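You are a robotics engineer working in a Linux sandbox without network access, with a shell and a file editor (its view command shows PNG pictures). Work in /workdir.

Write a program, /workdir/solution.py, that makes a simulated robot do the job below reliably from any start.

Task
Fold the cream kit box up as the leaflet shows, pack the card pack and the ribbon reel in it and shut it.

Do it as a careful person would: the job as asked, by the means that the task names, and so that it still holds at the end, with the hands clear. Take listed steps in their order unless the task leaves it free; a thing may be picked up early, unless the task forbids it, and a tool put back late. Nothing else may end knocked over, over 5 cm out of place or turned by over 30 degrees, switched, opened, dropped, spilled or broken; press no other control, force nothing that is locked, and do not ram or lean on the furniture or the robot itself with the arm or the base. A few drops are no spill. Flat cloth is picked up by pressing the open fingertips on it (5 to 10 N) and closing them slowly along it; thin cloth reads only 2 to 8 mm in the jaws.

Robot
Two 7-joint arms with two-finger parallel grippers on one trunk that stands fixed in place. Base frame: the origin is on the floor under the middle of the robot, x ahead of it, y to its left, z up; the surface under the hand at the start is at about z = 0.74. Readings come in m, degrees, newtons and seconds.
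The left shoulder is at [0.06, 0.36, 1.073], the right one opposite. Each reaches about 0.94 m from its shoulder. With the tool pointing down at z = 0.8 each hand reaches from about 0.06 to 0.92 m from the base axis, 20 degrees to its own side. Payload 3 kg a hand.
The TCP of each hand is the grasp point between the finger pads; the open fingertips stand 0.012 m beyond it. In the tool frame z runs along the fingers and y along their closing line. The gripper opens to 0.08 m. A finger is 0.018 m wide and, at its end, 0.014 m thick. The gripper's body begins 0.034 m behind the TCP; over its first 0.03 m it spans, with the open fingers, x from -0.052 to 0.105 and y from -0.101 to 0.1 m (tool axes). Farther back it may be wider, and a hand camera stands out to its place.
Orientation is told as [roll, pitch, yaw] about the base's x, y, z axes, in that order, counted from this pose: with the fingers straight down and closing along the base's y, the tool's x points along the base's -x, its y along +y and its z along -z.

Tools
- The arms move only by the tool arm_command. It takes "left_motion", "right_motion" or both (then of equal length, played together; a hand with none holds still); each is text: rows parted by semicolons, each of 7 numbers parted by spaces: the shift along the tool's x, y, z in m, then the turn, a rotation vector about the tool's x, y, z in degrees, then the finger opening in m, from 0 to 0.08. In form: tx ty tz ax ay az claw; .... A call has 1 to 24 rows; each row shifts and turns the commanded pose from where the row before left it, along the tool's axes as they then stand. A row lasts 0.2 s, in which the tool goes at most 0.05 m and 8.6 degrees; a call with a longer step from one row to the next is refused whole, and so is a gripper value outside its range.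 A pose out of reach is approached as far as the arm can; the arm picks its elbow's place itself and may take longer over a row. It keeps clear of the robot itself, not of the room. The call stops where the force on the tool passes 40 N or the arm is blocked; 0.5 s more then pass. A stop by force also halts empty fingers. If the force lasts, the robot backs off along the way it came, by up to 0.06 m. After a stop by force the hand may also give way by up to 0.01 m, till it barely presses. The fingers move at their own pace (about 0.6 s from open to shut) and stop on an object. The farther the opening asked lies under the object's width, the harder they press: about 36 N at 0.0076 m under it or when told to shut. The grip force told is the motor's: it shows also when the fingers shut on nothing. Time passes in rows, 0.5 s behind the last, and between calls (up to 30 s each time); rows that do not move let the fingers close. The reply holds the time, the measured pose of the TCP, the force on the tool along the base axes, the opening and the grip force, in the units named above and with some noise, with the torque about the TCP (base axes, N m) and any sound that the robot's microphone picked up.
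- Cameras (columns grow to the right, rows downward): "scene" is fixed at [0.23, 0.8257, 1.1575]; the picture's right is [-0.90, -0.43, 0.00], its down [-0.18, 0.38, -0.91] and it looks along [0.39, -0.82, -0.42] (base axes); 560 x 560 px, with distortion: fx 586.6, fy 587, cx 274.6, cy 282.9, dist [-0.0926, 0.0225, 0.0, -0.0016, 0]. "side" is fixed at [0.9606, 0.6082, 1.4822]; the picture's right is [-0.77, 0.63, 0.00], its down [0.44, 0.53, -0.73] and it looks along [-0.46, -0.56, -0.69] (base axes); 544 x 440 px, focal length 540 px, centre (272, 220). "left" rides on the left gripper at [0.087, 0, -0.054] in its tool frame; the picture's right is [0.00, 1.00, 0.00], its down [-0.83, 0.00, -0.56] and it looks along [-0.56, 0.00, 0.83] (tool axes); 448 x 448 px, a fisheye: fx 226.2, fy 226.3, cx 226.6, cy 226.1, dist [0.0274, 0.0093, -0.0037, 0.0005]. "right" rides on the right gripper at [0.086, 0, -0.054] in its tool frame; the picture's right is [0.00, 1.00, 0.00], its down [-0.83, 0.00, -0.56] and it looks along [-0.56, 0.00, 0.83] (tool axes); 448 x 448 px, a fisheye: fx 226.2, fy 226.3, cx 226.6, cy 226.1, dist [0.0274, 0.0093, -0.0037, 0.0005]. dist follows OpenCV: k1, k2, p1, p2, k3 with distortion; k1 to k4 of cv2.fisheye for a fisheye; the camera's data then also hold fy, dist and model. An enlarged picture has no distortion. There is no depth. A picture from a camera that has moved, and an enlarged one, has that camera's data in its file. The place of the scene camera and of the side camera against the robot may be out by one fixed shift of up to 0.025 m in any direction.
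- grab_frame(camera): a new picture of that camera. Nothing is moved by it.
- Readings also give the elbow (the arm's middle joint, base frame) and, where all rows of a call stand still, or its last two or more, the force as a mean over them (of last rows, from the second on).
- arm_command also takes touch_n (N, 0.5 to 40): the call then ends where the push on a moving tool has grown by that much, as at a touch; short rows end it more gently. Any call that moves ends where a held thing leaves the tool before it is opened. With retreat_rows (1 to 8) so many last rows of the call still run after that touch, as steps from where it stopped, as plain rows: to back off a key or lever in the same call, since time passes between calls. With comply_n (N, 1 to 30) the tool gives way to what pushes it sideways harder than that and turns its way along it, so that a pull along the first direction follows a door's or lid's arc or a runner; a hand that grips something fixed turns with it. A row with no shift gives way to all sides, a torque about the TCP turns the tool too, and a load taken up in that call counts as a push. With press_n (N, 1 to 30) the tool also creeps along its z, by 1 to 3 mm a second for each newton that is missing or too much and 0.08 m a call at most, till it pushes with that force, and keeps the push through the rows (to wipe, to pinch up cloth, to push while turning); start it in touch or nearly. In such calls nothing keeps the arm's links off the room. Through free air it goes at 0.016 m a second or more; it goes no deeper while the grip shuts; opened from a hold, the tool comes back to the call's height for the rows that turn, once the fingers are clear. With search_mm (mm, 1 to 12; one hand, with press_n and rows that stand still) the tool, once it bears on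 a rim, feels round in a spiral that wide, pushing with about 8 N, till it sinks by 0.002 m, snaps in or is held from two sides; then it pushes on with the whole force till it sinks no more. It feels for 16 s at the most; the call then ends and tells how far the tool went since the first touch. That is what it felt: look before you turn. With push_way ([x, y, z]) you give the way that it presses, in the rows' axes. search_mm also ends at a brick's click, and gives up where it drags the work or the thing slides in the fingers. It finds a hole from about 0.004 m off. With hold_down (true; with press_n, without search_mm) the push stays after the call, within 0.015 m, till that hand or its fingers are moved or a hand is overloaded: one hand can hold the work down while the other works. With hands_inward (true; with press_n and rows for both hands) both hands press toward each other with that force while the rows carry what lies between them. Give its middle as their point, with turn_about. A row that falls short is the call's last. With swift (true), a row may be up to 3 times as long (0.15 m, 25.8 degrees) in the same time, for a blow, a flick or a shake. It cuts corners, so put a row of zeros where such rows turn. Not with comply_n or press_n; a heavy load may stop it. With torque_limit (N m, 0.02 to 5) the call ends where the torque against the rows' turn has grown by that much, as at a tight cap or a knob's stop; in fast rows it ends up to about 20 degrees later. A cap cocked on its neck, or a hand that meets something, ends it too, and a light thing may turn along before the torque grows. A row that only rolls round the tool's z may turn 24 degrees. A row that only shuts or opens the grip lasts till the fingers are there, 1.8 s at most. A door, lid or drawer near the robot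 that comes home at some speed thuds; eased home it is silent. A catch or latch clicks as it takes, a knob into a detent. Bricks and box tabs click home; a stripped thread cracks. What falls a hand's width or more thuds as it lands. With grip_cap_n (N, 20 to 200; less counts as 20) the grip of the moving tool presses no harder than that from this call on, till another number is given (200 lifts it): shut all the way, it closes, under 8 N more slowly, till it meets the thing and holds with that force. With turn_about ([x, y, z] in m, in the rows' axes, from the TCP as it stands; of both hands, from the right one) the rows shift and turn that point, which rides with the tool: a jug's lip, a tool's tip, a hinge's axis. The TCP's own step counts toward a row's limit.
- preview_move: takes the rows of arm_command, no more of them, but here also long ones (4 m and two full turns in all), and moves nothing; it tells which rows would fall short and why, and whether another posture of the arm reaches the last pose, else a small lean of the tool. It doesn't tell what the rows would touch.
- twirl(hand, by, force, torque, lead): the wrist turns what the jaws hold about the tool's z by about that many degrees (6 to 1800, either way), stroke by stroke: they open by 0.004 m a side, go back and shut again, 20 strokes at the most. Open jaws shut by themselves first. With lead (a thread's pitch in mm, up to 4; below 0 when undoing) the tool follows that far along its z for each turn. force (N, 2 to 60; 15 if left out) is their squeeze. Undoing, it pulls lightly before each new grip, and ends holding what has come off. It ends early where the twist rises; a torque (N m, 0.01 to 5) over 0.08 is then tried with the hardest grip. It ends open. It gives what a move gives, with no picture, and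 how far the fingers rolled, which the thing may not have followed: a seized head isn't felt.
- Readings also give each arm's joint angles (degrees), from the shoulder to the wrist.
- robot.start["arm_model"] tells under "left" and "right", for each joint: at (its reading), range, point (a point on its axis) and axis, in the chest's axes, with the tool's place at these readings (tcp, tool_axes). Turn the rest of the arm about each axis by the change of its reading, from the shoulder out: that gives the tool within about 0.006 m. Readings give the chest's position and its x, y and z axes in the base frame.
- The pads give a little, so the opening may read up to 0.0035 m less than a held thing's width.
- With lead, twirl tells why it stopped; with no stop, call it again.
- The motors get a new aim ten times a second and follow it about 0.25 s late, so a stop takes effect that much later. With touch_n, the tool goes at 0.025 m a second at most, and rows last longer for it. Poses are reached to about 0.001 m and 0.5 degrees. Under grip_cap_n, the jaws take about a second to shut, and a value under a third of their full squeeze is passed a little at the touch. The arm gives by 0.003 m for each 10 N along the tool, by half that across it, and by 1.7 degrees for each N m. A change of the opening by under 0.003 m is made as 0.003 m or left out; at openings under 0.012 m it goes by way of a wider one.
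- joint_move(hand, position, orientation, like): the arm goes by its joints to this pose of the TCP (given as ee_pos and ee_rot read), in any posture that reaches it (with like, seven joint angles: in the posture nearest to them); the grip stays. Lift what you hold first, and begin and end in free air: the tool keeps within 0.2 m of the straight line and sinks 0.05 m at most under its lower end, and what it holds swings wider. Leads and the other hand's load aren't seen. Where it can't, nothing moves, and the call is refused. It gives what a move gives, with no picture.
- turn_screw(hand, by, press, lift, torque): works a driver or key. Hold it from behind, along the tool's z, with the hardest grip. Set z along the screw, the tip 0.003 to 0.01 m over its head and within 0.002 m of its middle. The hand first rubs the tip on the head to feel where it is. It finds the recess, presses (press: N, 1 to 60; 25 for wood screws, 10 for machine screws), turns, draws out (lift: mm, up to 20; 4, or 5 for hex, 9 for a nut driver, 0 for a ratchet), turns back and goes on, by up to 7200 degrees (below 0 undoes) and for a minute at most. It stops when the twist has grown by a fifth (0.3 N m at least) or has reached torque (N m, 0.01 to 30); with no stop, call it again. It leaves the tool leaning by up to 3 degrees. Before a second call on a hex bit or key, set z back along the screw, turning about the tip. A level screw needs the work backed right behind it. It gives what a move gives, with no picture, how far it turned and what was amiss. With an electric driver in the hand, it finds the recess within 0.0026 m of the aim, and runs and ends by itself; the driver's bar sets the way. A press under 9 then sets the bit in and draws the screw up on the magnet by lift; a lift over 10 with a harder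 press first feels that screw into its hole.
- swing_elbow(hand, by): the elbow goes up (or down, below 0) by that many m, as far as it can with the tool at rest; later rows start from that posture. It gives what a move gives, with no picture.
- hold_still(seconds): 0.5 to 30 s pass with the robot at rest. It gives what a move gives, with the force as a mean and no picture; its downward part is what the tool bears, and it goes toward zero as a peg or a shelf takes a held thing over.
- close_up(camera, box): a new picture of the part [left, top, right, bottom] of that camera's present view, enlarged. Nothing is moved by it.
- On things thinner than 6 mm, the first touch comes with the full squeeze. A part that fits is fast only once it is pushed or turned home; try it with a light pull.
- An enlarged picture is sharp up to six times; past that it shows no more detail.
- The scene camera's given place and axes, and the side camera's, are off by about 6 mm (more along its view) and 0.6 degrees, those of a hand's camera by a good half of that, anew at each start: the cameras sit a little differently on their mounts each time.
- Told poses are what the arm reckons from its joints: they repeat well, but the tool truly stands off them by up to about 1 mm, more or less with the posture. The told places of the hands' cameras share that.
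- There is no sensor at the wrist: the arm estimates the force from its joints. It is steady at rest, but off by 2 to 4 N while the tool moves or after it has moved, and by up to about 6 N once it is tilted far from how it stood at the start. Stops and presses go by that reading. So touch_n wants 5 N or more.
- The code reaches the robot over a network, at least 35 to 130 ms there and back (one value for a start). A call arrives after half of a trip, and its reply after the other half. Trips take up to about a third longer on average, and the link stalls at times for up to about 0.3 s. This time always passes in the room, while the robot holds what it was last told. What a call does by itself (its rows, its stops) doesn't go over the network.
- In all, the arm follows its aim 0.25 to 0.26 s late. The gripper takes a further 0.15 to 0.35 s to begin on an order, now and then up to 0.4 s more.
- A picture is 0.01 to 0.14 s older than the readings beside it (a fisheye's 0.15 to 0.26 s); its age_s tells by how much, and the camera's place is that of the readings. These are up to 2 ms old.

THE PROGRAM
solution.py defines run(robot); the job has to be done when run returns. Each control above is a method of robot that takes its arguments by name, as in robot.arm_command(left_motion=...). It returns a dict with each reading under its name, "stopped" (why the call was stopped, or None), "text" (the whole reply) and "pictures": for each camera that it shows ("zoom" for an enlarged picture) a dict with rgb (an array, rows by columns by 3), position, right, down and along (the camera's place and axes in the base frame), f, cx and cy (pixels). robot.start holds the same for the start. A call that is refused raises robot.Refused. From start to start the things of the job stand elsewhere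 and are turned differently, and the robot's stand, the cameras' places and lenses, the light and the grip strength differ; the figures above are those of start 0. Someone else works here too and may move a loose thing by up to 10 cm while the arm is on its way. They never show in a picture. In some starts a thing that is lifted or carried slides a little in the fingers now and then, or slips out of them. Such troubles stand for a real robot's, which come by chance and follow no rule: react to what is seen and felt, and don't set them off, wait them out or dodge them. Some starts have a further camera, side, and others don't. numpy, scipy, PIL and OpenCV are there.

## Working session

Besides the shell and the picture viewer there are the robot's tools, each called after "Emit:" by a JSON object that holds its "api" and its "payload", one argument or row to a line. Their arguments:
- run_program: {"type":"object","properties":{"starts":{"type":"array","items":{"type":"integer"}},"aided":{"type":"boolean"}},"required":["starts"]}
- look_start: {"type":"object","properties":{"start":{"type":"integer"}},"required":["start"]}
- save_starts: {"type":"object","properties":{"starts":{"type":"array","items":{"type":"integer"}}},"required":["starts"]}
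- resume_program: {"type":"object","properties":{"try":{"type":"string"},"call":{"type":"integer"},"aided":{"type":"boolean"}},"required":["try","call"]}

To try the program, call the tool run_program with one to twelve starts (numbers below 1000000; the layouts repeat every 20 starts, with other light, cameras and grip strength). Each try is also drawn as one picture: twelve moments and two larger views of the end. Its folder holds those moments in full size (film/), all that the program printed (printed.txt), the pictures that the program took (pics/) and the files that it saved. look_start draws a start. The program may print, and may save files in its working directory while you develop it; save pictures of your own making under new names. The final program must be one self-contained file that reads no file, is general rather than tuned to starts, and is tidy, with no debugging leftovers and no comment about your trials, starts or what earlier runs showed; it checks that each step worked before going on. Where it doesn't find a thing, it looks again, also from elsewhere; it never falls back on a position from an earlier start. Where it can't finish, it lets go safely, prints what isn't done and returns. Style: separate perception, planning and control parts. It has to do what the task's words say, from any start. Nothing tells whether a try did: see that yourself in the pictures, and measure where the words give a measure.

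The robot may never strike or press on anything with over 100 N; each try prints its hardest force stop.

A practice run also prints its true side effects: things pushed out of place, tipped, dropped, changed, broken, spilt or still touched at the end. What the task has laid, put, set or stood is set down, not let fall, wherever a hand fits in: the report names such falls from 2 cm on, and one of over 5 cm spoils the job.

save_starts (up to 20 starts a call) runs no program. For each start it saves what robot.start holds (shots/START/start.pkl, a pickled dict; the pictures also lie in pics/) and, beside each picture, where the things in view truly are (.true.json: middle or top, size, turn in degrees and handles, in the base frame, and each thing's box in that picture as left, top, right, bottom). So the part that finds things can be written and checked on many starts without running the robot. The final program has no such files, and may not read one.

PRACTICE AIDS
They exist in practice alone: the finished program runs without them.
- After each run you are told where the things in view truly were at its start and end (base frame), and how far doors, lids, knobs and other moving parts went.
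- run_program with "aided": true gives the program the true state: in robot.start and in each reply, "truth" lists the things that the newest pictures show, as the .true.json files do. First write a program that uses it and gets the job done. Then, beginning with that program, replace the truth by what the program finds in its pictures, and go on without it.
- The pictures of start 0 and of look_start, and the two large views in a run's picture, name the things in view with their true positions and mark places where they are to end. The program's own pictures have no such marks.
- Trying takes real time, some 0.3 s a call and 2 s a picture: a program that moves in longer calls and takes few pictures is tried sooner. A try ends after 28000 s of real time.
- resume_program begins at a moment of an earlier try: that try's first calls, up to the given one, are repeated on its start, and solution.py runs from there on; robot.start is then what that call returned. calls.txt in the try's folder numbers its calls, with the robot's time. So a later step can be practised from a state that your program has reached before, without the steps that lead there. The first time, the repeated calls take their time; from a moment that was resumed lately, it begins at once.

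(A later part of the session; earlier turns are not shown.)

```bash
cd /workdir; cat src/a_geometry.py src/b_perception.py
```

```text
"""Folds the cream kit box, packs the card pack and the ribbon reel in it and shuts it.

Card springs back, so every crease is bent past its angle by one hand while the other holds
the box down. The hand cameras follow the box and its creases, and each step is checked.

Lengths are in mm, angles in degrees, forces in N. The box frame has its origin on the table
under the middle of the base; X runs across the box, away from the robot, and Y toward the lid.
"""
from collections import namedtuple
from contextlib import suppress
from itertools import product

import cv2
import numpy as np
from scipy.optimize import least_squares
from scipy.spatial.transform import Rotation

# ======================================================================================
# Geometry
# ======================================================================================

LEFT, RIGHT = HANDS = ("left", "right")
NEAR, FAR = -1, 1
PACK, REEL = "card pack", "ribbon reel"
X, Y, Z = np.eye(3)
DOWN = np.diag([-1.0, 1.0, -1.0])
TABLE_Z = 740.0
SHOULDERS = {LEFT: np.array([60.0, 360, 1073]), RIGHT: np.array([60.0, -360, 1073])}

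# The gripper, in its tool frame.
TIP = 12.0
HALF_WIDTH = 9.0
THICKNESS = 14.0
WIDE_OPEN = 80.0

Pose = namedtuple("Pose", "position axes gap")


def vec(*values):
    return np.array(values, float)


def unit(vector):
    return vector / np.maximum(np.linalg.norm(vector, axis=-1, keepdims=True), 1e-9)


def heading(angle):
    return vec(np.cos(np.radians(angle)), np.sin(np.radians(angle)))


def turn(axis, angle):
    return cv2.Rodrigues(np.asarray(axis, float) * np.radians(angle))[0]


def attitude(yaw, lean_x=0.0, lean_y=0.0):
    """Axes of a downward tool whose top leans toward +X and +Y by the given angles."""
    return turn(X, -lean_y) @ turn(Y, lean_x) @ turn(Z, yaw) @ DOWN


def at(point, axes, gap=None, tool_point=(0, 0, TIP)):
    """The pose that puts a point of the tool at a point in space. No gap: the jaws stay."""
    return Pose(vec(*point) - axes @ vec(*tool_point), axes, gap)


def moved(pose, shift):
    return pose._replace(position=pose.position + shift)


def blend(first, last, count):
    """count evenly spaced values after first, ending with last."""
    return np.linspace(first, last, count + 1)[1:]


class Unfinished(Exception):
    """The job cannot go on."""


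# ======================================================================================
# The box: panels of the flat blank and the creases between them
# ======================================================================================

CARD = 3.0
MID = CARD / 2
HALF_X, HALF_Y = 86.5, 66.5
WALL = 53.0
WALL_TOP = 7.0
INNER_WALL = 51.0
TAB = 3.0
EAR_HINGE = 63.3
LID = 123.1
WING_HINGE, WING = 82.0, 44.5
FLAP = 44.3
RIM = MID + WALL
LID_HINGE = HALF_Y + WALL
FLAP_HINGE = LID_HINGE + LID
INNER_END = -(HALF_Y + WALL + WALL_TOP + INNER_WALL)

Panel = namedtuple("Panel", "parent hinge outward outline")


def part(kind, side):
    return ("far " if side == FAR else "near ") + kind


def blank_panels():
    def whole(half):
        return np.array(half + [(-x, y) for x, y in reversed(half)], float)

    top, inner = -HALF_Y - WALL, -HALF_Y - WALL - WALL_TOP
    panels = {
        "base": Panel(None, None, None, whole([(HALF_X, -HALF_Y), (HALF_X, HALF_Y)])),
        "front wall": Panel("base", -HALF_Y * Y, -Y,
                            whole([(HALF_X, -HALF_Y), (88, -73), (88, top)])),
        "wall top": Panel("front wall", top * Y, -Y, whole([(84, top), (84, inner)])),
        "inner wall": Panel("wall top", inner * Y, -Y, whole([
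            (83.7, inner), (81, INNER_END), (65.5, INNER_END), (63.5, INNER_END - TAB),
            (31.5, INNER_END - TAB), (29.5, INNER_END)])),
        "back wall": Panel("base", HALF_Y * Y, Y, whole([(HALF_X, HALF_Y), (HALF_X, LID_HINGE)])),
        "lid": Panel("back wall", LID_HINGE * Y, Y, whole([(82.5, LID_HINGE), (82.5, FLAP_HINGE)])),
        "flap": Panel("lid", FLAP_HINGE * Y, Y, whole([(77, FLAP_HINGE), (65.3, FLAP_HINGE + FLAP)])),
    }
    side_wall = np.array([(HALF_X, -63.5), (HALF_X + WALL, -63.5), (HALF_X + WALL, 63.5), (HALF_X, 63.5)])
    ear = np.array([(89.5, EAR_HINGE), (137.3, EAR_HINGE), (137.3, 103), (128, 123), (89.5, 123)])
    wing = np.array([(WING_HINGE, 125.5), (90.5, 127.5), (100, 133.5), (108.5, 143), (118, 158),
                     (WING_HINGE + WING, 175), (WING_HINGE + WING, 219), (WING_HINGE, 236)])
    for side in (NEAR, FAR):
        wall = part("side", side)
        panels[wall] = Panel("base", side * HALF_X * X, side * X, side_wall * (side, 1))
        panels[part("front ear", side)] = Panel(wall, -EAR_HINGE * Y, -Y, ear * (side, -1))
        panels[part("back ear", side)] = Panel(wall, EAR_HINGE * Y, Y, ear * (side, 1))
        panels[part("wing", side)] = Panel("lid", side * WING_HINGE * X, side * X, wing * (side, 1))
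    return panels


PANELS = blank_panels()
CREASES = [name for name in PANELS if name != "base"]


class Box:
    """Where the box stands and how far each crease is folded."""

    def __init__(self, x, y, yaw, angles=None):
        self.x, self.y, self.yaw = float(x), float(y), float(yaw)
        self.angles = dict(angles or dict.fromkeys(CREASES, 0.0))
        self.place = vec(x, y, yaw)
        self.origin = vec(x, y, TABLE_Z)
        self.axes = turn(Z, yaw)

    def placed(self, x, y, yaw):
        return Box(x, y, yaw, self.angles)

    def folded(self, angles):
        return Box(self.x, self.y, self.yaw, {**self.angles, **angles})

    def to_world(self, pose):
        return Pose(self.origin + self.axes @ pose.position, self.axes @ pose.axes, pose.gap)

    def from_world(self, pose):
        return Pose((pose.position - self.origin) @ self.axes, self.axes.T @ pose.axes, pose.gap)

    def covers(self, point):
        """Whether a point of the world lies over the base."""
        return np.all(np.abs((point - self.origin) @ self.axes)[:2] < (HALF_X, HALF_Y))

    def frames(self):
        """For each panel, the rotation and shift from flat blank to world coordinates."""
        frames = {"base": (self.axes, self.origin)}
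        for name in CREASES:
            parent, hinge, outward, _ = PANELS[name]
            axes, shift = frames[parent]
            fold = turn((outward[1], -outward[0], 0), self.angles[name])
            pivot = hinge + MID * Z
            frames[name] = axes @ fold, shift + axes @ (pivot - fold @ pivot)
        return frames


# ======================================================================================
# Perception: the hand cameras' pictures
# ======================================================================================

FIELD_OF_VIEW = 60.0


def hand_blocks(gap):
    """Low and high corners of blocks that enclose a gripper, in its tool frame."""
    fingers = [((-half_x, side * (gap / 2 + out) - half_y, -40), (half_x, side * (gap / 2 + out) + half_y, end))
               for side in (-1, 1) for half_x, out, half_y, end in ((12, 8, 11, 14), (14, 17, 20, -8))]
    return np.array(fingers + [((-56, -105, -250), (25, 105, -31))], float)


def crosses(origin, points, low, high):
    """Whether the line from origin to each point passes through an axis-aligned block."""
    way = points - origin + 1e-9
    first, second = (low - origin) / way, (high - origin) / way
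    enter, leave = np.minimum(first, second).max(axis=-1), np.maximum(first, second).min(axis=-1)
    return np.maximum(enter, 0) < np.minimum(leave, 1)


def sample(image, pixels):
    """The image's values at pixel positions of any shape."""
    flat = pixels.reshape(-1, 2).astype(np.float32)
    rows = np.pad(flat, ((0, 256 - len(flat) % 256), (0, 0))).reshape(-1, 256, 2)
    values = cv2.remap(image, rows, None, cv2.INTER_LINEAR, borderMode=cv2.BORDER_REPLICATE)
    return values.reshape(-1, *image.shape[2:])[:len(flat)].reshape(pixels.shape[:-1] + image.shape[2:])


class View:
    """One picture of a hand camera, with both hands' poses when it was taken."""

    def __init__(self, hand, picture, poses, error):
        self.hand, self.poses, self.trust = hand, poses, 1.0
        self.told_position = 1000 * vec(*picture["position"])
        self.told_axes = np.array([picture[key] for key in ("right", "down", "along")], float).T
        self.focal, self.centre = vec(picture["f"], picture["fy"]), vec(picture["cx"], picture["cy"])
        self.distortion = picture["dist"]
        self.rgb = cv2.GaussianBlur(np.asarray(picture["rgb"], np.float32), (0, 0), 0.6)
        self.blue = np.ascontiguousarray(self.rgb[..., 2])
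        self.mount(error)

    def mount(self, error):
        """Corrects the camera's told place by a shift and a turn along its own axes."""
        self.position = self.told_position + self.told_axes @ error[:3]
        self.axes = self.told_axes @ turn(error[3:], 1)

    def project(self, points):
        local = (points - self.position) @ self.axes
        aside = np.maximum(np.hypot(local[..., 0], local[..., 1]), 1e-9)
        angle = np.minimum(np.arctan2(aside, local[..., 2]), 1.4)
        bent = angle * (1 + sum(k * angle ** (2 * power + 2) for power, k in enumerate(self.distortion)))
        return self.centre + self.focal * local[..., :2] * (bent / aside)[..., None]

    def sees(self, points):
        """Whether points lie within the picture and clear of both hands."""
        pixels = self.project(points)
        seen = unit(points - self.position) @ self.axes[:, 2] > heading(FIELD_OF_VIEW)[0]
        seen &= np.all((pixels > 6) & (pixels < vec(*self.blue.shape[::-1]) - 7), axis=-1)
        for position, axes, gap in self.poses.values():
            origin, local = (self.position - position) @ axes, (points - position) @ axes
            for low, high in hand_blocks(gap):
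                seen &= ~crosses(origin, local, low, high)
        return seen

    def colours(self, points):
        """The logarithms of red, green and blue at points; NaN where they are out of sight."""
        return np.where(self.sees(points), np.moveaxis(np.log(sample(self.rgb, self.project(points)) + 4), -1, 0),
                        np.nan)


def level_grid(centre, count, cell):
    """A level square of points round centre, count cells to each side."""
    steps = np.arange(-count, count + 1) * cell
    return centre + steps[:, None, None] * X + steps[:, None] * Y


# ======================================================================================
# Perception: fitting the box's edges to the pictures
# ======================================================================================

NAMES = list(PANELS)
LABEL_CORNER = vec(-150, -190)

# Relative brightness, in blue, of what meets at an edge.
CUT_TONE, TABLE_TONE = -0.15, 0.25


def panel_labels():
    """The flat blank as a map of panel numbers, 1 mm a cell; -1 beside it."""
    labels = np.full((490, 300), -1, np.int32)
    for number, panel in enumerate(PANELS.values()):
        cv2.fillPoly(labels, [np.int32((panel.outline - LABEL_CORNER) * 8)], number, shift=3)
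    return labels


LABELS = panel_labels()


def panel_at(points):
    cells = np.clip(np.round(points - LABEL_CORNER), 0, vec(*LABELS.shape[::-1]) - 1).astype(int)
    return LABELS[cells[..., 1], cells[..., 0]]


def border_samples(spacing=7.0):
    """Points on the panels' borders: place, outward way, panel, and the panel joined there or -1."""
    rows = []
    for number, panel in enumerate(PANELS.values()):
        for first, last in zip(panel.outline, np.roll(panel.outline, -1, axis=0)):
            count, outward = int(np.linalg.norm(last - first) / spacing), unit(last - first)[::-1] * (1, -1)
            for point in first + np.outer((np.arange(count) + 0.5) / count, last - first):
                way = outward if panel_at(point - 2 * outward) == number else -outward
                other = panel_at(point + 2 * way)
                joined = other >= 0 and PANELS[NAMES[max(number, other)]].parent == NAMES[min(number, other)]
                rows.append(((*point, MID), (*way, 0), number, other if joined else -1))
    return [np.array(column) for column in zip(*rows)]


BORDER, OUTWARD, OWNER, JOINED = border_samples()


def stacked_frames(box):
    axes, shifts = zip(*box.frames().values())
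    return np.array(axes), np.array(shifts)


def carried(axes, vectors):
    return np.einsum("nij,nj->ni", axes, vectors)


def first_hits(axes, shifts, origin, points):
    """The first panel on the ray from origin through each point (-1: none), and how far off it is."""
    starts = np.einsum("pji,pj->pi", axes, origin - shifts)[:, None]
    ways = unit(points - origin) @ axes + 1e-9
    distance = (np.where(starts[..., 2] > MID, CARD, 0) - starts[..., 2]) / ways[..., 2]
    within = panel_at(starts[..., :2] + distance[..., None] * ways[..., :2]) == np.arange(len(axes))[:, None]
    distance = np.where(within & (distance > 0), distance, np.inf)
    return np.where(np.isfinite(distance.min(axis=0)), distance.argmin(axis=0), -1), distance.min(axis=0)


class Edges:
    """The stretches of panel borders that a view should show, and how each should look.

    Across a border lie the panel's face, its dark cut edge if that is in sight, and the
    background. Faces are bright where they look up and dim where they stand.
    """

    def __init__(self, view, box):
        axes, shifts = stacked_frames(box)
        facing = np.sign(np.einsum("pj,pj->p", axes[:, :, 2], view.position - shifts) - MID + 1e-9)
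        tones = np.r_[np.interp(facing * axes[:, 2, 2], (0.1, 0.75), (0.1, 1.0)), TABLE_TONE]
        folds = np.clip([0, *box.angles.values()], 0, 100)[np.maximum(OWNER, JOINED)] * (JOINED >= 0)
        flat = BORDER + MID * facing[OWNER, None] * (Z - np.tan(np.radians(folds / 2))[:, None] * OUTWARD)

        points = carried(axes[OWNER], flat) + shifts[OWNER]
        across = facing[OWNER, None] * unit(np.cross(points - view.position,
                                                     carried(axes[OWNER], np.cross(Z, OUTWARD))))
        cut = np.maximum(-CARD * facing[OWNER] * (axes[OWNER, :, 2] * across).sum(axis=1), 0) * (JOINED < 0)
        pixels = view.project(points)
        normals = view.project(points + across) - pixels
        scale = np.maximum(np.linalg.norm(normals, axis=1), 1e-3)

        clear, heights = view.sees(points), []
        for offset, neighbour in ((-2 / scale, OWNER), (cut + 2 / scale, JOINED)):
            hit, distance = first_hits(axes, shifts, view.position, points + offset[:, None] * across)
            clear &= (hit == OWNER) | (hit == neighbour) | (distance > np.linalg.norm(points - view.position, axis=1))
            heights.append(tones[hit] - CUT_TONE)
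        fall, rise = heights
        contrast = np.sqrt(np.abs(fall ** 2 + rise ** 2 - 2 * fall * rise * np.exp(-(cut * scale / 2.4) ** 2)))
        use = clear & (contrast > 0.33)

        self.view, self.owner, self.flat = view, OWNER[use], flat[use]
        self.pixels, self.normals, self.cut = pixels[use], unit(normals[use]), (cut * scale)[use]
        self.fall, self.rise = fall[use] / contrast[use], rise[use] / contrast[use]
        self.spread = np.hypot(0.8, 0.6 * scale[use])
        self.reach = self.offsets = self.strengths = None

    def match(self, reach):
        """Finds each edge within reach pixels along its normal, and its strength from 0 to 1."""
        self.reach, steps = reach, np.arange(-reach - 1.0, reach + 1.1, 0.5)
        sideways = np.arange(-3, 3.1, 1.5)[:, None, None, None] * (self.normals[:, None, ::-1] * (1, -1))

        def profile(start):
            line = self.pixels[:, None] + (start[:, None] + steps)[..., None] * self.normals[:, None]
            return sample(self.view.blue, line + sideways).mean(axis=0)

        near, far = profile(0 * self.cut), profile(self.cut)
        response = (self.rise[:, None] * (far[:, 3:] - far[:, :-3]) - self.fall[:, None] * (near[:, 3:] - near[:, :-3]))
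        response /= (near + far).mean(axis=1, keepdims=True) / 2 + 12
        steps = steps[3:] - 0.75
        inner = response[:, 1:-1]
        peaks = np.where((inner >= response[:, :-2]) & (inner >= response[:, 2:]), inner, 0)
        rows, best = np.arange(len(peaks)), np.argmax(peaks * (1 - 0.5 * (steps[1:-1] / reach) ** 2), axis=1)
        before, peak, after = (response[rows, best + k] for k in range(3))
        self.offsets = steps[best + 1] + np.clip(0.25 * (after - before) / (2 * peak - before - after + 1e-6), -1, 1)
        self.strengths = np.clip((peaks[rows, best] - 0.04) / 0.1, 0, 1)
        return self

    def misses(self, axes, shifts):
        """How far the box with these frames lies off the edges that were found; large misses count less."""
        pixels = self.view.project(carried(axes[self.owner], self.flat) + shifts[self.owner])
        misses = self.strengths * (((pixels - self.pixels) * self.normals).sum(axis=1) - self.offsets) / self.spread
        return self.view.trust * np.sign(misses) * self.reach / 4 * np.sqrt(np.log1p((4 * misses / self.reach) ** 2))


def support(views, box):
    """For each expected stretch of edge, from 0 to 1, how well the pictures bear it out."""
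    found = [Edges(view, box).match(4) for view in views]
    return np.concatenate([edges.strengths * np.exp(-(edges.offsets / edges.spread / 2) ** 2) for edges in found])


def merit(views, box):
    return (support(views, box) - 0.3).sum()


def borne_out(views, box, least):
    values = support(views, box)
    return len(values) >= 30 and values.mean() > least


def refine(views, box, reaches, creases=()):
    """Fits the box's place and the named creases to the edges found near it."""
    def varied(change):
        bent = start.folded({name: start.angles[name] + bend for name, bend in zip(creases, change[3:])})
        return bent.placed(*(start.place + change[:3]))

    def residuals(change):
        frames = stacked_frames(varied(change))
        return np.concatenate([edges.misses(*frames) for edges in found] + [change / spread])

    start, spread = box, np.r_[3, 3, 1, np.full(len(creases), 3)]
    change = np.zeros(len(spread))
    for reach in reaches:
        found = [Edges(view, box).match(reach) for view in views]
        change = least_squares(residuals, change, x_scale=spread, max_nfev=8).x
        box = varied(change)
    return box


def scan_crease(views, box, name):
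    """The box with this crease at another angle, if the pictures bear that out clearly better."""
    best = max((box.folded({name: angle}) for angle in range(-16, 97, 4)), key=lambda trial: merit(views, trial))
    return best if merit(views, best) > merit(views, box) + 5 else box


def measure(views, box, usual):
    """The box near its last place, with the creases that were to go to their usual angles."""
    trials = [box.folded(usual), box] if usual else [box]
    box = max((refine(views, trial, (8, 4)) for trial in trials), key=lambda trial: merit(views, trial))
    box = refine(views, box, (4,), list(usual))
    for name in CREASES:
        if name in usual:
            box = scan_crease(views, box, name)
    return refine(views, box, (5, 4), list(usual))


def search(views, box, reach, turns):
    """Three likely places near the box's, where its upturned faces are brighter than their surroundings."""
    axes, shifts = stacked_frames(box.placed(0, 0, 0))
    level = np.abs(axes[:, 2, 2]) > 0.6
    use = level[OWNER] & ((JOINED < 0) | ~level[JOINED])
    pairs = np.array([carried(axes[OWNER], BORDER + way * OUTWARD) + shifts[OWNER] for way in (-10, 10)])[:, use]
    heights, layers = np.unique(np.round((pairs[0, :, 2] - TABLE_Z) / 12) * 12, return_inverse=True)
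    cell, margin, count = 7.0, 45, int(reach / 7)
    grid = level_grid(box.origin, count + margin, cell)
    maps = np.array([[view.colours(grid + height * Z)[2] for view in views] for height in heights], np.float32)
    windows = np.lib.stride_tricks.sliding_window_view(maps, (2 * count + 1,) * 2, axis=(2, 3))
    yaws, scores = box.yaw + np.arange(-turns, turns + 1, 3), []
    for yaw in yaws:
        inside, outside = (windows[layers, :, cells[:, 0], cells[:, 1]]
                           for cells in np.round(pairs @ turn(Z, yaw).T / cell).astype(int) + margin)
        scores.append(np.nansum(np.clip(inside - outside, -0.7, 0.7), axis=(0, 1)))
    scores, places = np.array(scores), []
    for _ in range(3):
        best = np.unravel_index(np.argmax(scores), scores.shape)
        places.append(box.placed(*grid[margin + best[1], margin + best[2], :2], yaws[best[0]]))
        scores[tuple(slice(max(index - 2, 0), index + 3) for index in best)] = -np.inf
    return [refine(views, place, (12, 7, 4)) for place in places]


def fit_mounts(views, box):
    """Each hand camera's error of mounting, and the flat blank's place, from several views of it."""
    def apply(values):
        errors = dict(zip(HANDS, values[3:].reshape(2, 6)))
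        for view in views:
            view.mount(errors[view.hand])
        return errors, box.placed(*(box.place + values[:3]))

    def residuals(values):
        frames = stacked_frames(apply(values)[1])
        return np.concatenate([edges.misses(*frames) for edges in found] + [3 * values / spread])

    spread = np.r_[50, 50, 20, np.tile((2.5, 2.5, 2.5, 0.3, 0.3, 0.3), 2)]
    values = np.zeros(len(spread))
    for reach in (14, 8, 4, 3):
        found = [Edges(view, apply(values)[1]).match(reach) for view in views]
        values = least_squares(residuals, values, x_scale=spread, max_nfev=10).x
    return apply(values)


# ======================================================================================
# Perception: the table and the goods
# ======================================================================================

def mean_of_seen(values, axis):
    return np.nansum(values, axis) / np.maximum(np.isfinite(values).sum(axis), 1)


def distance_to(mask, cell):
    return cell * cv2.distanceTransform(np.uint8(~mask), cv2.DIST_L2, 5)


class Table:
    """A map of the table: its near edge, and whatever lies on it beside the blank."""

    CELL = 3.0

    def __init__(self, views, box):
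        grid = level_grid(vec(560, 60, TABLE_Z), 150, self.CELL)
        self.corner = grid[0, 0, :2]
        x, y = grid[:, 0, 0], grid[0, :, 1]
        beside = distance_to(panel_at(((grid - box.origin) @ box.axes)[..., :2]) >= 0, self.CELL)
        colours = np.array([view.colours(grid) for view in views])
        colours[..., beside < 9] = np.nan
        colours -= np.ma.median(np.ma.masked_invalid(colours[..., beside < 60]), axis=2).filled(0)[..., None, None]

        shade = np.clip(colours[:, 0][..., np.abs(y - box.y) < 300], -1, 0)
        steps = mean_of_seen(shade[:, 2:] - shade[:, :-2], (0, 2))
        self.near_edge = x[1 + np.argmax(steps * (x[1:-1] < box.x))]

        red, green, _ = mean_of_seen(colours, 0)
        paleness = cv2.GaussianBlur(1.15 * green - red, (0, 0), 0.8)
        on_top = (grid[..., 0] > self.near_edge + 9) & (beside >= 9)
        wood = on_top & (beside < 120) & (np.abs(paleness) < 0.1)
        terms = np.concatenate([grid[..., :2], np.ones(beside.shape + (1,))], axis=-1)
        paleness -= terms @ np.linalg.lstsq(terms[wood], paleness[wood], rcond=None)[0]
        taken = np.uint8(on_top & ((paleness > 0.1) | (paleness < -0.2)))
        taken = cv2.morphologyEx(taken, cv2.MORPH_OPEN, np.ones((3, 3)))
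        _, blobs, stats, _ = cv2.connectedComponentsWithStats(taken)
        taken &= stats[blobs, cv2.CC_STAT_AREA] > 120
        taken = cv2.morphologyEx(taken, cv2.MORPH_CLOSE, np.ones((21, 21))) > 0
        self.distance = np.minimum(distance_to(taken, self.CELL), 100) - distance_to(~taken, self.CELL)

    def room(self, points):
        """The distance from points (x, y) to the nearest thing; negative within one."""
        return sample(self.distance, ((points - self.corner) / self.CELL)[..., ::-1])


Goods = namedtuple("Goods", "width tint mark")
Thing = namedtuple("Thing", "top yaw misfit")

# Each is known by the mark in the middle of its top: a pink band, a teal disc.
GOODS = {PACK: Goods(55.0, vec(1, -2, 1), vec(28, 54)), REEL: Goods(52.0, vec(-1, 1, 0) / 2.5, vec(44, 44))}
GOODS_HEIGHT = 16.0
BOARD = 8.0


def find_marks(view, name, around, reach):
    """Patches of that thing's colour and size on the level plane round a point.

    The yaw is that of a hand which closes along the patch's length.
    """
    cell = max(0.6, reach / 220)
    grid = level_grid(around, int(reach / cell), cell)
    colours = view.colours(grid)
    seen = np.isfinite(colours[0])
    if not seen.any():
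        return
    colours = np.nan_to_num(colours - np.median(colours[:, seen], axis=1)[:, None, None])
    tint = np.tensordot(GOODS[name].tint, colours, 1) * (colours[2] > -0.9)
    for least in (0.12, 0.17, 0.23, 0.3):
        mask = np.uint8(cv2.GaussianBlur(np.float32(tint > least), (0, 0), 3 / cell) > 0.5)
        for contour in cv2.findContours(mask, cv2.RETR_EXTERNAL, cv2.CHAIN_APPROX_NONE)[0]:
            _, size, _ = cv2.minAreaRect(contour)
            misfit = np.linalg.norm(np.sort(size) * cell / GOODS[name].mark - 1)
            if misfit < 0.3:
                m = cv2.moments(contour)
                top = grid[0, 0] + cell * vec(m["m01"], m["m10"], 0) / m["m00"]
                length = np.degrees(np.arctan2(2 * m["mu11"], m["mu02"] - m["mu20"])) / 2
                yield Thing(top, (length - 30) % 180 - 60 if name == PACK else 0.0, misfit)


class Eyes:
    """Takes pictures with the hand cameras and tells what they show."""

    def __init__(self, robot, arms):
        self.robot, self.arms = robot, arms
        self.errors = dict.fromkeys(HANDS, np.zeros(6))
        self.survey, self.latest = [], []

    def views(self, hands=HANDS):
        poses = {hand: self.arms.pose(hand) for hand in HANDS}
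        self.latest = [View(hand, self.robot.grab_frame(camera=hand)["pictures"][hand], poses, self.errors[hand])
                       for hand in hands]
        return self.latest

    def find_blank(self):
        views = self.survey = self.views()
        box = max(search(views, Box(540, 90, 0), 240, 60), key=lambda trial: merit(views, trial))
        return box if borne_out(views, box, 0.45) else None

    def add_views(self):
        self.survey = self.survey + self.views()

    def calibrate(self, box):
        """Corrects the cameras' places by the survey's views; None if these do not agree."""
        errors, box = fit_mounts(self.survey, box)
        if not all(borne_out(self.survey[first:first + 2], box, 0.7) for first in range(0, len(self.survey), 2)):
            return None
        self.errors = errors
        return box

    def map_table(self, box):
        return Table(self.survey, box)

    def follow(self, box, usual, holder):
        """The box, if it is still about where it was. A hand that presses down carries its camera less truly."""
        views = self.views()
        for view in views:
            view.trust = 0.4 if view.hand == holder else 1.0
        box = measure(views, box, usual)
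        return box if borne_out(views, box, 0.5) else None

    def find_box(self, box, usual):
        """The box, even if it has been moved."""
        views = self.views()
        trials = [measure(views, box, usual)]
        if not borne_out(views, trials[0], 0.75):
            places = search(views, box, 140, 36) + search(views, box.folded(usual), 140, 36)
            trials.append(measure(views, max(places, key=lambda trial: merit(views, trial)), usual))
        box = max(trials, key=lambda trial: merit(views, trial))
        return box if borne_out(views, box, 0.55) else None

    def find_thing(self, name, around, reach):
        """That thing, as the latest views show it with its top at the height of around."""
        marks = [mark for view in self.latest for mark in find_marks(view, name, around, reach)]
        if not marks:
            return None
        best = min(marks, key=lambda mark: mark.misfit)
        alike = [mark.top for mark in marks if np.linalg.norm(mark.top - best.top) < 8]
        return best._replace(top=np.median(alike, axis=0))
```

```bash
cd /workdir; cat src/c_planning.py src/d_arms.py
```

```text
# ======================================================================================
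# Planning: where the blank is to lie, and the hands' paths in the box frame
# ======================================================================================

EASY_PLACE = vec(485, 90, 0)
EASY_SPREAD = vec(40, 50, 8)


def outline_points(spacing=12.0):
    """Points along all panel borders of the flat blank."""
    points = []
    for panel in PANELS.values():
        for first, last in zip(panel.outline, np.roll(panel.outline, -1, axis=0)):
            points.append(blend(first, last, 1 + int(np.linalg.norm(last - first) / spacing)))
    return np.vstack(points)


def on_table(places, points):
    """World x, y of box-frame points, for each place (x, y, yaw) of the box."""
    places = np.atleast_2d(places)
    cos, sin = heading(places[:, 2])[:, :, None]
    return np.stack([places[:, :1] + cos * points[:, 0] - sin * points[:, 1],
                     places[:, 1:2] + sin * points[:, 0] + cos * points[:, 1]], axis=-1)


def choose_place(table):
    """The place nearest to the arms' easiest one that leaves room for the blank and the fingers.

    The base has to lie on the table and the right hand has to reach the far side and the near wing.
    A finger cannot get at an edge of the card that lies just behind the table's edge.
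    """
    needed = np.vstack([outline_points(), blend((-75, INNER_END - 48), (15, INNER_END - 42), 10),
                        blend((0, FLAP_HINGE + FLAP + 55), (65, FLAP_HINGE + FLAP + 32), 6),
                        blend((HALF_X + WALL + 29, -70), (HALF_X + WALL + 29, 230), 20)])
    borne = np.array([(-HALF_X - 20, -120), (-HALF_X - 20, 240)])
    farthest = np.array([(153, 18), (-140, 187)])
    near_edges = np.array([(-HALF_X - WALL, -40), (-WING_HINGE - WING, 187)])
    grid = np.meshgrid(np.arange(400, 620, 5), np.arange(20, 200, 5), np.arange(-12, 13, 3))
    places = np.stack(grid, axis=-1).reshape(-1, 3).astype(float)
    faults = (8 - table.room(on_table(places, needed)),
              table.near_edge - on_table(places, borne)[..., 0],
              np.linalg.norm(on_table(places, farthest) - SHOULDERS[RIGHT][:2], axis=-1) - 795,
              (12 - np.abs(on_table(places, near_edges)[..., 0] - table.near_edge - 4)) / 2)
    cost = (((places - EASY_PLACE) / EASY_SPREAD) ** 2).sum(axis=1)
    return places[np.argmin(cost + sum(np.maximum(fault, 0).max(axis=1) for fault in faults))]


def slide_route(table, start, goal):
    """Places from start to goal; x, y and yaw change early or late, whichever leaves most room."""
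    def worth(powers):
        room = table.room(on_table(route(powers), outline_points())).min(axis=1)
        return np.minimum(room, 15).mean() + min(room.min(), 8) - 0.1 * np.abs(np.log(powers)).sum()

    def route(powers):
        return start + (goal - start) * blend(0, 1, count)[:, None] ** powers

    count = int(max(np.linalg.norm((goal - start)[:2]) + 5.2 * abs(goal[2] - start[2]), 5) / 4)
    return route(max(product((1.0, 2.0), repeat=3), key=worth))


def in_notch(side, end, x, y):
    """Closed fingers in a notch of the flat blank, leaning over it; end is the notch's sign of Y."""
    return at((side * (x + 2.5), end * (y + 2.5), 0), attitude(0, -18 if side == FAR else 9, -4 * end), 0.0,
              (side * HALF_WIDTH, -end * THICKNESS, TIP))


def pushing_poses(box, goal):
    """A hand in a notch at each end of the blank, on the side that end is pushed from."""
    ends = np.array([(0, -130), (0, 240)])
    front, back = (on_table(goal, ends) - on_table(box.place, ends))[0] @ heading((box.yaw + goal[2]) / 2)
    right, left = (NEAR if own + other / 3 > 0 else FAR for own, other in ((front, back), (back, front)))
    return {RIGHT: in_notch(right, -1, 84, 123), LEFT: in_notch(left, 1, 82.5, 235)}


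def survey_views():
    """Poses from which the hand cameras overlook the table."""
    return {LEFT: Pose(vec(490, 270, TABLE_Z + 225), attitude(0, 20), WIDE_OPEN),
            RIGHT: Pose(vec(490, -130, TABLE_Z + 225), attitude(0, 20), WIDE_OPEN)}


def calibration_views(box):
    """Pairs of poses from which the hand cameras see the blank from different sides."""
    middle = vec(np.clip(box.x - 20, 450, 560), box.y, TABLE_Z + 170)
    return [{LEFT: Pose(middle + 170 * Y, attitude(-90), None), RIGHT: Pose(middle - 130 * Y, attitude(90), None)},
            {LEFT: Pose(middle + 200 * Y, attitude(-180), None), RIGHT: Pose(middle - 100 * Y, attitude(180), None)}]


PARKED = {LEFT: at((0, 230, 210), attitude(-70), WIDE_OPEN), RIGHT: at((0, -110, 160), attitude(90), WIDE_OPEN)}

# Crease angles from which on a panel counts as raised, standing or upright.
RAISED, STANDING, UPRIGHT = 10.0, 74.0, 85.0


class Spot(namedtuple("Spot", "hand point axes gap force")):
    """A place where a hand presses on the box to hold it down."""

    def pose(self, height):
        lowest = HALF_WIDTH * abs(self.axes[2, 0]) + (self.gap / 2 + THICKNESS) * abs(self.axes[2, 1])
        return at(vec(*self.point) + (lowest + height) * Z, self.axes, self.gap)


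ON_BASE = Spot(LEFT, (0, 40, CARD), attitude(90, 0, 37), WIDE_OPEN, 24)
ON_LID = Spot(LEFT, (0, 155, CARD), attitude(90, 0, 37), WIDE_OPEN, 24)
ON_LID_ROOT = Spot(LEFT, (0, 145, CARD), attitude(90, 0, 30), WIDE_OPEN, 24)
ON_FRONT_WALL = Spot(RIGHT, (0, -108, CARD), attitude(90, 0, -17), WIDE_OPEN, 23)
BESIDE_WING = {FAR: Spot(RIGHT, (-55, 149, CARD), attitude(59, -19, -16), 58, 26),
               NEAR: Spot(LEFT, (45, 228, CARD), attitude(36, 24, 35), 30, 26)}
BESIDE_FLAP = Spot(RIGHT, (-15, 148, CARD), attitude(90, -8, -9), 40, 24)
ON_FRONT_CORNER = Spot(RIGHT, (-107, -68, RIM + 0.5), attitude(90, 0, -20), WIDE_OPEN, 23)


class LyingPanel:
    """Paths of closed fingers at a panel that lies on the table.

    Points are (u, z) in the upright plane across the crease: u outward from it, z up.
    """

    def __init__(self, hand, name, crease, length, yaw, lean=0.0, sweep_tilt=0.0):
        self.hand, self.name, self.length, self.sweep_tilt = hand, name, length, sweep_tilt
        self.crease, self.outward = vec(*crease, 0), PANELS[name].outward
        self.axes = turn(self.outward, lean) @ attitude(yaw)
        along_x, along_y, _ = np.round(self.outward @ self.axes)
        self.face = vec(-HALF_WIDTH * along_x, -THICKNESS * along_y, TIP)
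        self.drop = (THICKNESS if along_x else HALF_WIDTH) * abs(heading(lean)[1])
        self.floor = 3 + 2 * HALF_WIDTH * heading(sweep_tilt)[1]

    def pose(self, u, z, tilt=-2.0):
        axes = turn(np.cross(Z, self.outward), tilt) @ self.axes
        return at(self.crease + u * self.outward + (z + self.drop) * Z, axes, 0.0, self.face)

    def above(self, z):
        return self.pose(self.length + 7, z)

    def point_of(self, pose):
        point = pose.position + pose.axes @ self.face - self.crease
        return vec(point @ self.outward, point[2] - self.drop)

    def in_plane(self, vector):
        return vec(vector @ self.outward, vector[2])

    @staticmethod
    def underside(angle, radius):
        return vec(0, MID) + radius * heading(angle) + MID * heading(angle - 90)

    def approach(self):
        """Points from which the fingers come down and run into the raised edge."""
        return [(u, z, self.sweep_tilt) for u, z in ((self.length + 7, 15), (self.length + 5, self.floor),
                                                     (0.96 * self.length - 3, self.floor))]

    def sweep(self, top, edge):
        """Paths that fold the panel to top, from the u at which its edge was felt, and that back off."""
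        def poses(points):
            return [self.pose(u, z, self.sweep_tilt) for u, z in points]

        radius, shift = self.length - 11, edge - 0.97 * self.length - 0.5
        lifting = [np.maximum(self.underside(angle, self.length) + (shift, angle / 10 - 10), (0, self.floor))
                   for angle in range(18, 61, 4)]
        upright = [(0.28 * self.length, radius), (MID, radius)]
        over = [self.underside(angle, radius) for angle in blend(90, top, 7)]
        back = [self.underside(angle, radius) for angle in blend(top, 90, 5)]
        return poses(lifting + upright + over), poses(back + [(self.length - 10, radius)]) + [self.above(80)]


FRONT_EDGE = LyingPanel(RIGHT, "wall top", (0, -121), 56.5, 0)
SIDE_EDGES = {FAR: LyingPanel(RIGHT, "far side", (HALF_X, -40), WALL, 0, 12),
              NEAR: LyingPanel(RIGHT, "near side", (-HALF_X, -40), WALL, 180, -12)}
SIDE_FACES = {FAR: LyingPanel(RIGHT, "far side", (HALF_X, 20), WALL, 0, 12),
              NEAR: LyingPanel(RIGHT, "near side", (-HALF_X, 30), WALL, 90)}
WINGS = {FAR: LyingPanel(LEFT, "far wing", (WING_HINGE, 207), WING, 0, -11, 15),
         NEAR: LyingPanel(RIGHT, "near wing", (-WING_HINGE, 187), WING, 180, -10, 14)}
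FLAP_EDGE = LyingPanel(LEFT, "flap", (40, FLAP_HINGE), FLAP, -90, 18, 15)


def ear_pose(side, end, angle, height=15.0, back=0.0):
    """Closed fingers against the outer face of an ear of a standing side; end is its sign of Y."""
    cos, sin = heading(angle)
    along, inward = vec(-side * sin, end * cos, 0), vec(-side * cos, -end * sin, 0)
    lead = max(0.0, 25 - angle)
    slant = turn(Y, 4 * side)
    spare = turn(Y, np.interp(angle, (10, 90), (24, 0)) if (side, end) == (NEAR, 1) else 0)
    yaw = np.degrees(np.arctan2(inward[1], inward[0])) + side * end * lead
    axes = spare @ slant @ turn(np.cross(inward, Z), 4) @ attitude(yaw)
    back += MID + THICKNESS * heading(lead)[1]
    point = 40 * along - back * inward + (height + 0.7 * lead) * Z
    return at(vec(side * HALF_X, end * EAR_HINGE, MID) + slant @ point, axes, 0.0, (-HALF_WIDTH, 0, TIP))


def nudge_pose(side, x, z):
    """Closed fingers outside a standing side, their back at x."""
    return at((side * x, 10, z), attitude(-90, -6 * side), 0.0, (0, -THICKNESS * side, TIP))


def inner_wall_point(wall, top, inner, distance):
    """(Y, z) on the inner wall's outer face, at the given creases, so far from its crease."""
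    def along(angle):
        return heading(180 - angle)

    total = wall + top + inner
    return (vec(-HALF_Y, MID) + WALL * along(wall) + WALL_TOP * along(wall + top)
            + distance * along(total) + MID * along(total - 90))


def through(keys, pose, count=5):
    """Poses along straight lines between key values of the arguments of pose."""
    return [pose(*values) for first, last in zip(keys, keys[1:]) for values in blend(first, last, count)]


SCOOP_X = -52.0


def scoop_pose(y, z, lean):
    return at((SCOOP_X, y, z), attitude(0, 0, -lean), WIDE_OPEN, (0, -WIDE_OPEN / 2, TIP))


def scoop_paths():
    """One open finger gets under the inner wall and stands the front wall up; then it backs off."""
    def pose(wall, top, inner, distance, lean):
        y, z = inner_wall_point(wall, top, inner, distance)
        return scoop_pose(y, max(z, 11), lean)

    up = [(0, 0, 15, 38, 38), (0, 8, 30, 18, 38), (14, 12, 32, 17, 38), (35, 12, 32, 17, 38),
          (62, 12, 32, 18, 34), (86, 14, 32, 20, 25)]
    return ([scoop_pose(-200, 60, 26), scoop_pose(-184, 11, 26), scoop_pose(-165, 11, 38)], through(up, pose),
            through([up[-1], (35, 10, 22, 20, 25)], pose) + [scoop_pose(-150, 100, 10)])


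ROLL_GAP = 44.0


def roll_path():
    """The back of one finger pushes the inner wall over the front wall and down into the tray."""
    def pose(wall, top, inner, distance, lean):
        return at((0, *inner_wall_point(wall, top, inner, distance)), attitude(0, 0, -lean), ROLL_GAP,
                  (0, ROLL_GAP / 2 + THICKNESS, TIP))

    keys = [(30, 5, 15, 36, 30), (30, 5, 15, 44, 30), (60, 9, 33, 44, 30), (84, 11, 40, 43, 24), (86, 18, 62, 39, 10)]
    return [pose(*keys[0])] + through(keys[1:], pose) + [astride_front(-80, 60, ROLL_GAP)]


def astride_front(y, z, gap, lean=0.0):
    """Fingers on both sides of the front wall, the outer one's pad at y."""
    return at((0, y, z), attitude(0, 0, -lean), gap, (0, -gap / 2, TIP))


def second_roll_path():
    """For an inner wall that already hangs over the tray: the outer finger stands the front wall up."""
    up = [astride_front(*inner_wall_point(wall, 0, 0, -16), WIDE_OPEN, 30) for wall in range(28, 89, 6)]
    return up + [astride_front(-70, 46, ROLL_GAP, 30)] * 5 + [astride_front(-72, 46, ROLL_GAP)]


def lid_point(wall, lid, distance, outside=MID):
    """(Y, z) on the lid, so far from its crease and so far outside its middle plane."""
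    return (vec(HALF_Y, MID) + WALL * heading(wall) + distance * heading(wall + lid)
            + outside * heading(wall + lid - 90))


def wing_grip_pose(wall, lid, stretch=0.0, height=26.0):
    """Fingers round the far wing, as the back wall and the lid rise."""
    return at((83, *lid_point(wall, lid, 75 + stretch, -height)), attitude(-90, 0, 24 - wall - lid))


def behind_lid_pose(wall, lid, distance, lean):
    """Closed fingers against the lid's outer face."""
    point = lid_point(wall, lid, distance)
    if wall + lid + lean < 90:
        point = lid_point(wall, lid, LID) - (LID - distance) * heading(90 - lean)
    return at((0, *point), attitude(-90, 0, lean), 0.0, (-HALF_WIDTH, 0, TIP))


def lid_raising_paths():
    """Closed fingers get behind the lid and push the back wall upright; then they back off."""
    up = [(16, 0, 103, 35), (30, 2, 105, 45), (45, 3, 107, 45), (60, 4, 100, 38), (75, 4, 95, 28), (90, 6, 90, 18)]
    return ([behind_lid_pose(*up[0])] + through(up, behind_lid_pose),
            through([up[-1], (60, 4, 95, 38), (38, 2, 103, 48)], behind_lid_pose)
            + [at((0, 260, 100), attitude(-90, 0, 48))])


def bar_on_rim_pose(height):
    """The gripper's body across both sides of the tray, the closed fingers inside it."""
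    cos, sin = heading(28)
    return at((0, 3, RIM - 46 * cos + 18 * sin + height), attitude(90, 0, -28), 0.0)


CUP_X, CUP_GAP = 45.0, 68.0


def cup_pose(wall, lid, depth, slant):
    """Open fingers astride the flap's crease: one on the lid, depth from the crease, one on the flap."""
    return at((CUP_X, *lid_point(wall, lid, LID - depth)), attitude(0, 12, 180 - wall - lid - slant),
              CUP_GAP, (0, CUP_GAP / 2, TIP))


def cup_for(flap, distance):
    """The depth and slant at which the cup holds the flap at an angle, so far from its crease."""
    contact = distance * heading(-flap) + MID * heading(90 - flap)
    slant = np.degrees(np.arcsin((MID - contact[1]) / CUP_GAP))
    return CUP_GAP * heading(slant)[0] - contact[0], slant


def closing_paths():
    """The cup folds the flap under the lid, lowers it into the tray, and presses the lid home."""
    fold = [(38, 1, -25, 90), (39, 1, 16, 90), (54, 1, 18, 80), (73, 4, 20, 62), (90, 17, 20, 38), (90, 30, 24, 24),
            (90, 35, *cup_for(58, 27)), (90, 41, *cup_for(82, 30)), (90, 48, *cup_for(107, 33))]
    enter = [fold[-1], (90, 56, *cup_for(108, 33)), (90, 63, *cup_for(108, 33)), (90, 70, *cup_for(107, 33)),
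             (90, 74, *cup_for(105, 26)), (90, 78, *cup_for(102, 18)), (90, 79, 55, 10), (90, 84, 55, 6)]
    home = [enter[-1], (90, 87, 45, 6), (90, 89.5, 45, 6)]
    return [cup_pose(*fold[0])] + through(fold, cup_pose), through(enter, cup_pose), through(home, cup_pose)


GRIP_HEIGHT = 8.5
Seat = namedtuple("Seat", "x y yaw play")
SEATS = {PACK: Seat(24, 3.5, 90, vec(13, 12)), REEL: Seat(-43, 3.5, 0, vec(12, 28))}


def gripping(yaw):
    """The pads lean, so that the reel's thin flange lies across their grooves and cannot lodge in one."""
    return turn(Z, yaw) @ attitude(0, 8)


def over_thing(thing, height, gap=None):
    """The hand over a thing, its fingertips at this height above the table."""
    return at((*thing.top[:2], TABLE_Z + height), gripping(thing.yaw), gap)


def reaches_over(box, thing):
    """Whether the gripper's body would lie over the tray when it takes a thing."""
    return any(box.covers(thing.top + reach * gripping(thing.yaw)[:, 1]) for reach in range(-110, 111, 20))


def seat_pose(name, height, y=None):
    """The hand with a thing's bottom at this height over its seat in the tray, or before it at y."""
    seat = SEATS[name]
    return at((seat.x, seat.y if y is None else y, CARD + GRIP_HEIGHT + height), gripping(seat.yaw))


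def carrying_paths(name, inside):
    """The paths to where the grip is checked, and on to just above the seat; over the front wall if need be."""
    if inside:
        return [], [seat_pose(name, 28)]
    return [seat_pose(name, 32, -140)], [seat_pose(name, 66, -135), seat_pose(name, 66), seat_pose(name, 28)]

# ======================================================================================
# Control: the arms
# ======================================================================================

MIDDLE_YAW = {LEFT: -60.0, RIGHT: 90.0}
ROW_TURN = 8.0
CALL_ROWS = 24
CLEAR_HEIGHT = 115.0


class Blocked(Exception):
    """A move was stopped by force or fell short."""


def lean_and_yaw(hand, axes):
    """Splits tool axes into a lean (rotation vector) and a yaw within that wrist's range."""
    pivot = np.cross(-Z, axes[:, 2])
    lean = unit(pivot) * np.degrees(np.arctan2(np.linalg.norm(pivot), -axes[2, 2]))
    upright = turn(lean, -1) @ axes @ DOWN
    yaw = np.degrees(np.arctan2(upright[1, 0], upright[0, 0]))
    return lean, (yaw - MIDDLE_YAW[hand] + 180) % 360 - 180 + MIDDLE_YAW[hand]


def rows_between(hand, start, path, step):
    """Poses from start along the path, each within one row's shift and turn of the last."""
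    poses = []
    for goal in path:
        gap = start.gap if goal.gap is None else goal.gap
        (lean0, yaw0), (lean1, yaw1) = lean_and_yaw(hand, start.axes), lean_and_yaw(hand, goal.axes)
        angle = np.linalg.norm(lean1 - lean0) + abs(yaw1 - yaw0)
        count = int(np.ceil(max(np.linalg.norm(goal.position - start.position) / step,
                                angle / ROW_TURN, 1) - 1e-6))
        for share in blend(0, 1, count):
            axes = turn(lean0 + share * (lean1 - lean0), 1) @ attitude(yaw0 + share * (yaw1 - yaw0))
            poses.append(Pose(start.position + share * (goal.position - start.position), axes, gap))
        start = poses[-1]
    return poses


def on_the_way(hand, start, goal, share):
    """A pose part of the way to goal, upright but not yet turned, or goal itself."""
    if share == 1:
        return goal
    position = start.position + share * (goal.position - start.position)
    position[2] = max(start.position[2], goal.position[2])
    return Pose(position, attitude(lean_and_yaw(hand, start.axes)[1]), None)


def toward_shoulder(hand, position):
    """The level direction against which an arm gives way when it presses down."""
    return unit((SHOULDERS[hand] - position) * (1, 1, 0))


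def motion_text(start, poses):
    rows = []
    for pose in poses:
        shift = (pose.position - start.position) @ start.axes / 1000
        twist = Rotation.from_matrix(start.axes.T @ pose.axes).as_rotvec(degrees=True)
        rows.append(" ".join(f"{value:.6f}" for value in (*shift, *twist, pose.gap / 1000)))
        start = pose
    return ";".join(rows)


def arm_shape(model, hand, angles):
    """The TCP, the tool's turn and the elbow's outward swivel at these joint angles."""
    axes, shift, points = np.eye(3), np.zeros(3), []
    for rest, point, axis, angle in zip(model["at"], np.array(model["point"]), np.array(model["axis"]), angles):
        points.append(shift + axes @ point)
        bend = turn(unit(axis), angle - rest)
        axes, shift = axes @ bend, shift + axes @ (point - bend @ point)
    line, upper_arm = unit(points[4] - points[1]), points[3] - points[1]
    aside = unit(np.cross(Z, line))
    swivel = np.degrees(np.arctan2(upper_arm @ aside, upper_arm @ np.cross(line, aside)))
    return shift + axes @ vec(*model["tcp"]), axes, swivel * np.sign(SHOULDERS[hand][1])


def postures_toward(model, hand, angles, swivel):
    """Joint angles that leave the tool where it is, in small steps toward the given swivel.

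    The steps are taken on the third joint, which is kept from winding up.
    """
    tcp, axes, start = arm_shape(model, hand, angles)
    low, high = np.delete(model["range"], 2, axis=0).T

    def miss(others, third):
        new_tcp, new_axes, _ = arm_shape(model, hand, np.insert(others, 2, third))
        return np.r_[1000 * (new_tcp - tcp), 3 * Rotation.from_matrix(new_axes @ axes.T).as_rotvec(degrees=True)]

    def cost(third, reached):
        return abs(reached - swivel) + 0.05 * abs(third) + max(0.0, abs(third) - 65)

    best, lowest = [], cost(angles[2], start) - 3
    for way in (-1, 1):
        others, path = np.clip(np.delete(angles, 2), low + 2, high - 2), []
        for third in np.arange(angles[2], 70 * way, 3 * way)[1:]:
            fit = least_squares(miss, others, bounds=(low + 1, high - 1), args=(third,), max_nfev=20)
            jump, others = np.abs(fit.x - others).max(), fit.x
            path.append(np.insert(others, 2, third))
            reached = arm_shape(model, hand, path[-1])[2]
            if fit.cost > 0.5 or jump > 10 or abs(reached - swivel) > abs(start - swivel) + 8:
                break
            if cost(third, reached) < lowest:
                best, lowest = list(path), cost(third, reached)
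    return best[::-5][::-1]


class Arms:
    """Turns paths of world poses into calls, and keeps the readings and the commanded poses."""

    def __init__(self, robot):
        self.robot = robot
        self.reading = robot.start
        self.clicks = 0
        self.aim = {}
        for hand in HANDS:
            pose = self.pose(hand)
            self.aim[hand] = pose._replace(gap=float(np.clip(round(pose.gap), 0, WIDE_OPEN)))

    def pose(self, hand):
        turned = Rotation.from_euler("xyz", self.reading[hand + "_ee_rot"], degrees=True)
        return Pose(1000 * vec(*self.reading[hand + "_ee_pos"]), turned.as_matrix() @ DOWN,
                    1000 * self.reading[hand + "_finger_gap"])

    def force(self, hand):
        return vec(*self.reading[hand + "_ft_force"])

    def take(self, reply):
        self.reading = reply
        self.clicks += str(reply.get("heard")).count("click")

    def resync(self, hand):
        self.aim[hand] = self.pose(hand)._replace(gap=self.aim[hand].gap)

    def wait(self, seconds):
        self.take(self.robot.hold_still(seconds=seconds))

    def move(self, paths, step=40.0, settle=0, **options):
        """Plays a path for each hand named. False if a touch or a lost grip ended it early."""
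        rows = {hand: rows_between(hand, self.aim[hand], path, step) for hand, path in paths.items()}
        length = max(map(len, rows.values())) + settle
        for poses in rows.values():
            poses += poses[-1:] * (length - len(poses))
        for first in range(0, length, CALL_ROWS):
            chunk = {hand: poses[first:first + CALL_ROWS] for hand, poses in rows.items()}
            motions = {hand + "_motion": motion_text(self.aim[hand], poses) for hand, poses in chunk.items()}
            self.take(self.robot.arm_command(**motions, **options))
            stopped, short = self.reading["stopped"], "out of reach" in self.reading["text"]
            for hand, poses in chunk.items():
                self.aim[hand] = poses[-1]
                if stopped or short or "press_n" in options:
                    self.resync(hand)
            if short or (stopped and "touch_n" not in options and "left the tool" not in stopped):
                raise Blocked(stopped or "out of reach")
            if stopped:
                return False
        return True

    def travel(self, paths, step=40.0, settle=1):
        """A move that ends in free air, where the commanded pose can be read back."""
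        done = self.move(paths, step, settle)
        for hand in paths:
            self.resync(hand)
        return done

    def set_elbow(self, hand, swivel):
        """Swings the elbow outward by this angle from upright; the tool keeps its place."""
        model, place = self.robot.start["arm_model"][hand], self.reading
        for angles in postures_toward(model, hand, vec(*place[hand + "_joint angles"]), swivel):
            try:
                self.take(self.robot.joint_move(hand=hand, position=place[hand + "_ee_pos"],
                                                orientation=place[hand + "_ee_rot"], like=angles.tolist()))
            except self.robot.Refused:
                return
            self.resync(hand)

    def unwind(self, hand, pose):
        """Takes a raised hand to a pose by its joints, into the posture nearest to that at the start."""
        orientation = Rotation.from_matrix(pose.axes @ DOWN).as_euler("xyz", degrees=True)
        like = [*self.robot.start[hand + "_joint angles"][:6], self.reading[hand + "_joint angles"][6]]
        if self.pose(hand).position[2] > TABLE_Z + CLEAR_HEIGHT - 5:
            with suppress(self.robot.Refused):
                self.take(self.robot.joint_move(hand=hand, position=(pose.position / 1000).tolist(),
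                                                orientation=orientation.tolist(), like=like))
            self.resync(hand)

    def insist(self, paths, **options):
        """A move that is taken up again where the robot takes a yielding crease for a lost grip."""
        for _ in range(4):
            if self.move(paths, **options):
                return

    def jaws(self, hand, gap):
        return self.move({hand: [self.aim[hand]._replace(gap=gap)]}, settle=4)

    def bear_down(self, hand, force, tare):
        """From 2 mm above a surface, presses on it and keeps the push after the call."""
        start = self.aim[hand]
        inward = toward_shoulder(hand, start.position) * force / 8
        loaded = moved(start, 0.7 * inward - (2 + force / 4) * Z)
        self.move({hand: [loaded]}, step=3, settle=2)
        rows = [moved(loaded, 0.3 * inward * min(1, row / 3)) for row in range(6)]
        self.move({hand: rows}, press_n=float(np.clip(force + tare[2], 5, 30)), hold_down=True,
                  push_way=[float(value) for value in -Z @ start.axes])

    def withdraw(self, hand):
        """Lets go, takes the push off and draws the hand out, along its fingers and then upward."""
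        self.resync(hand)
        if self.reading[hand + "_gripper_force"] > 3 and self.pose(hand).gap > 1.5:
            self.jaws(hand, min(self.pose(hand).gap + 25, WIDE_OPEN))
        start = self.aim[hand]
        missing = TABLE_Z + CLEAR_HEIGHT - start.position[2]
        if missing > 0:
            clear = moved(start, 10 * Z - min(missing, 35) * start.axes[:, 2])
            top = moved(clear, max(TABLE_Z + CLEAR_HEIGHT - clear.position[2], 0) * Z)
            self.insist({hand: [moved(start, 10 * Z)]}, step=5)
            self.insist({hand: [clear, top]}, step=20, settle=1)
            self.resync(hand)
```

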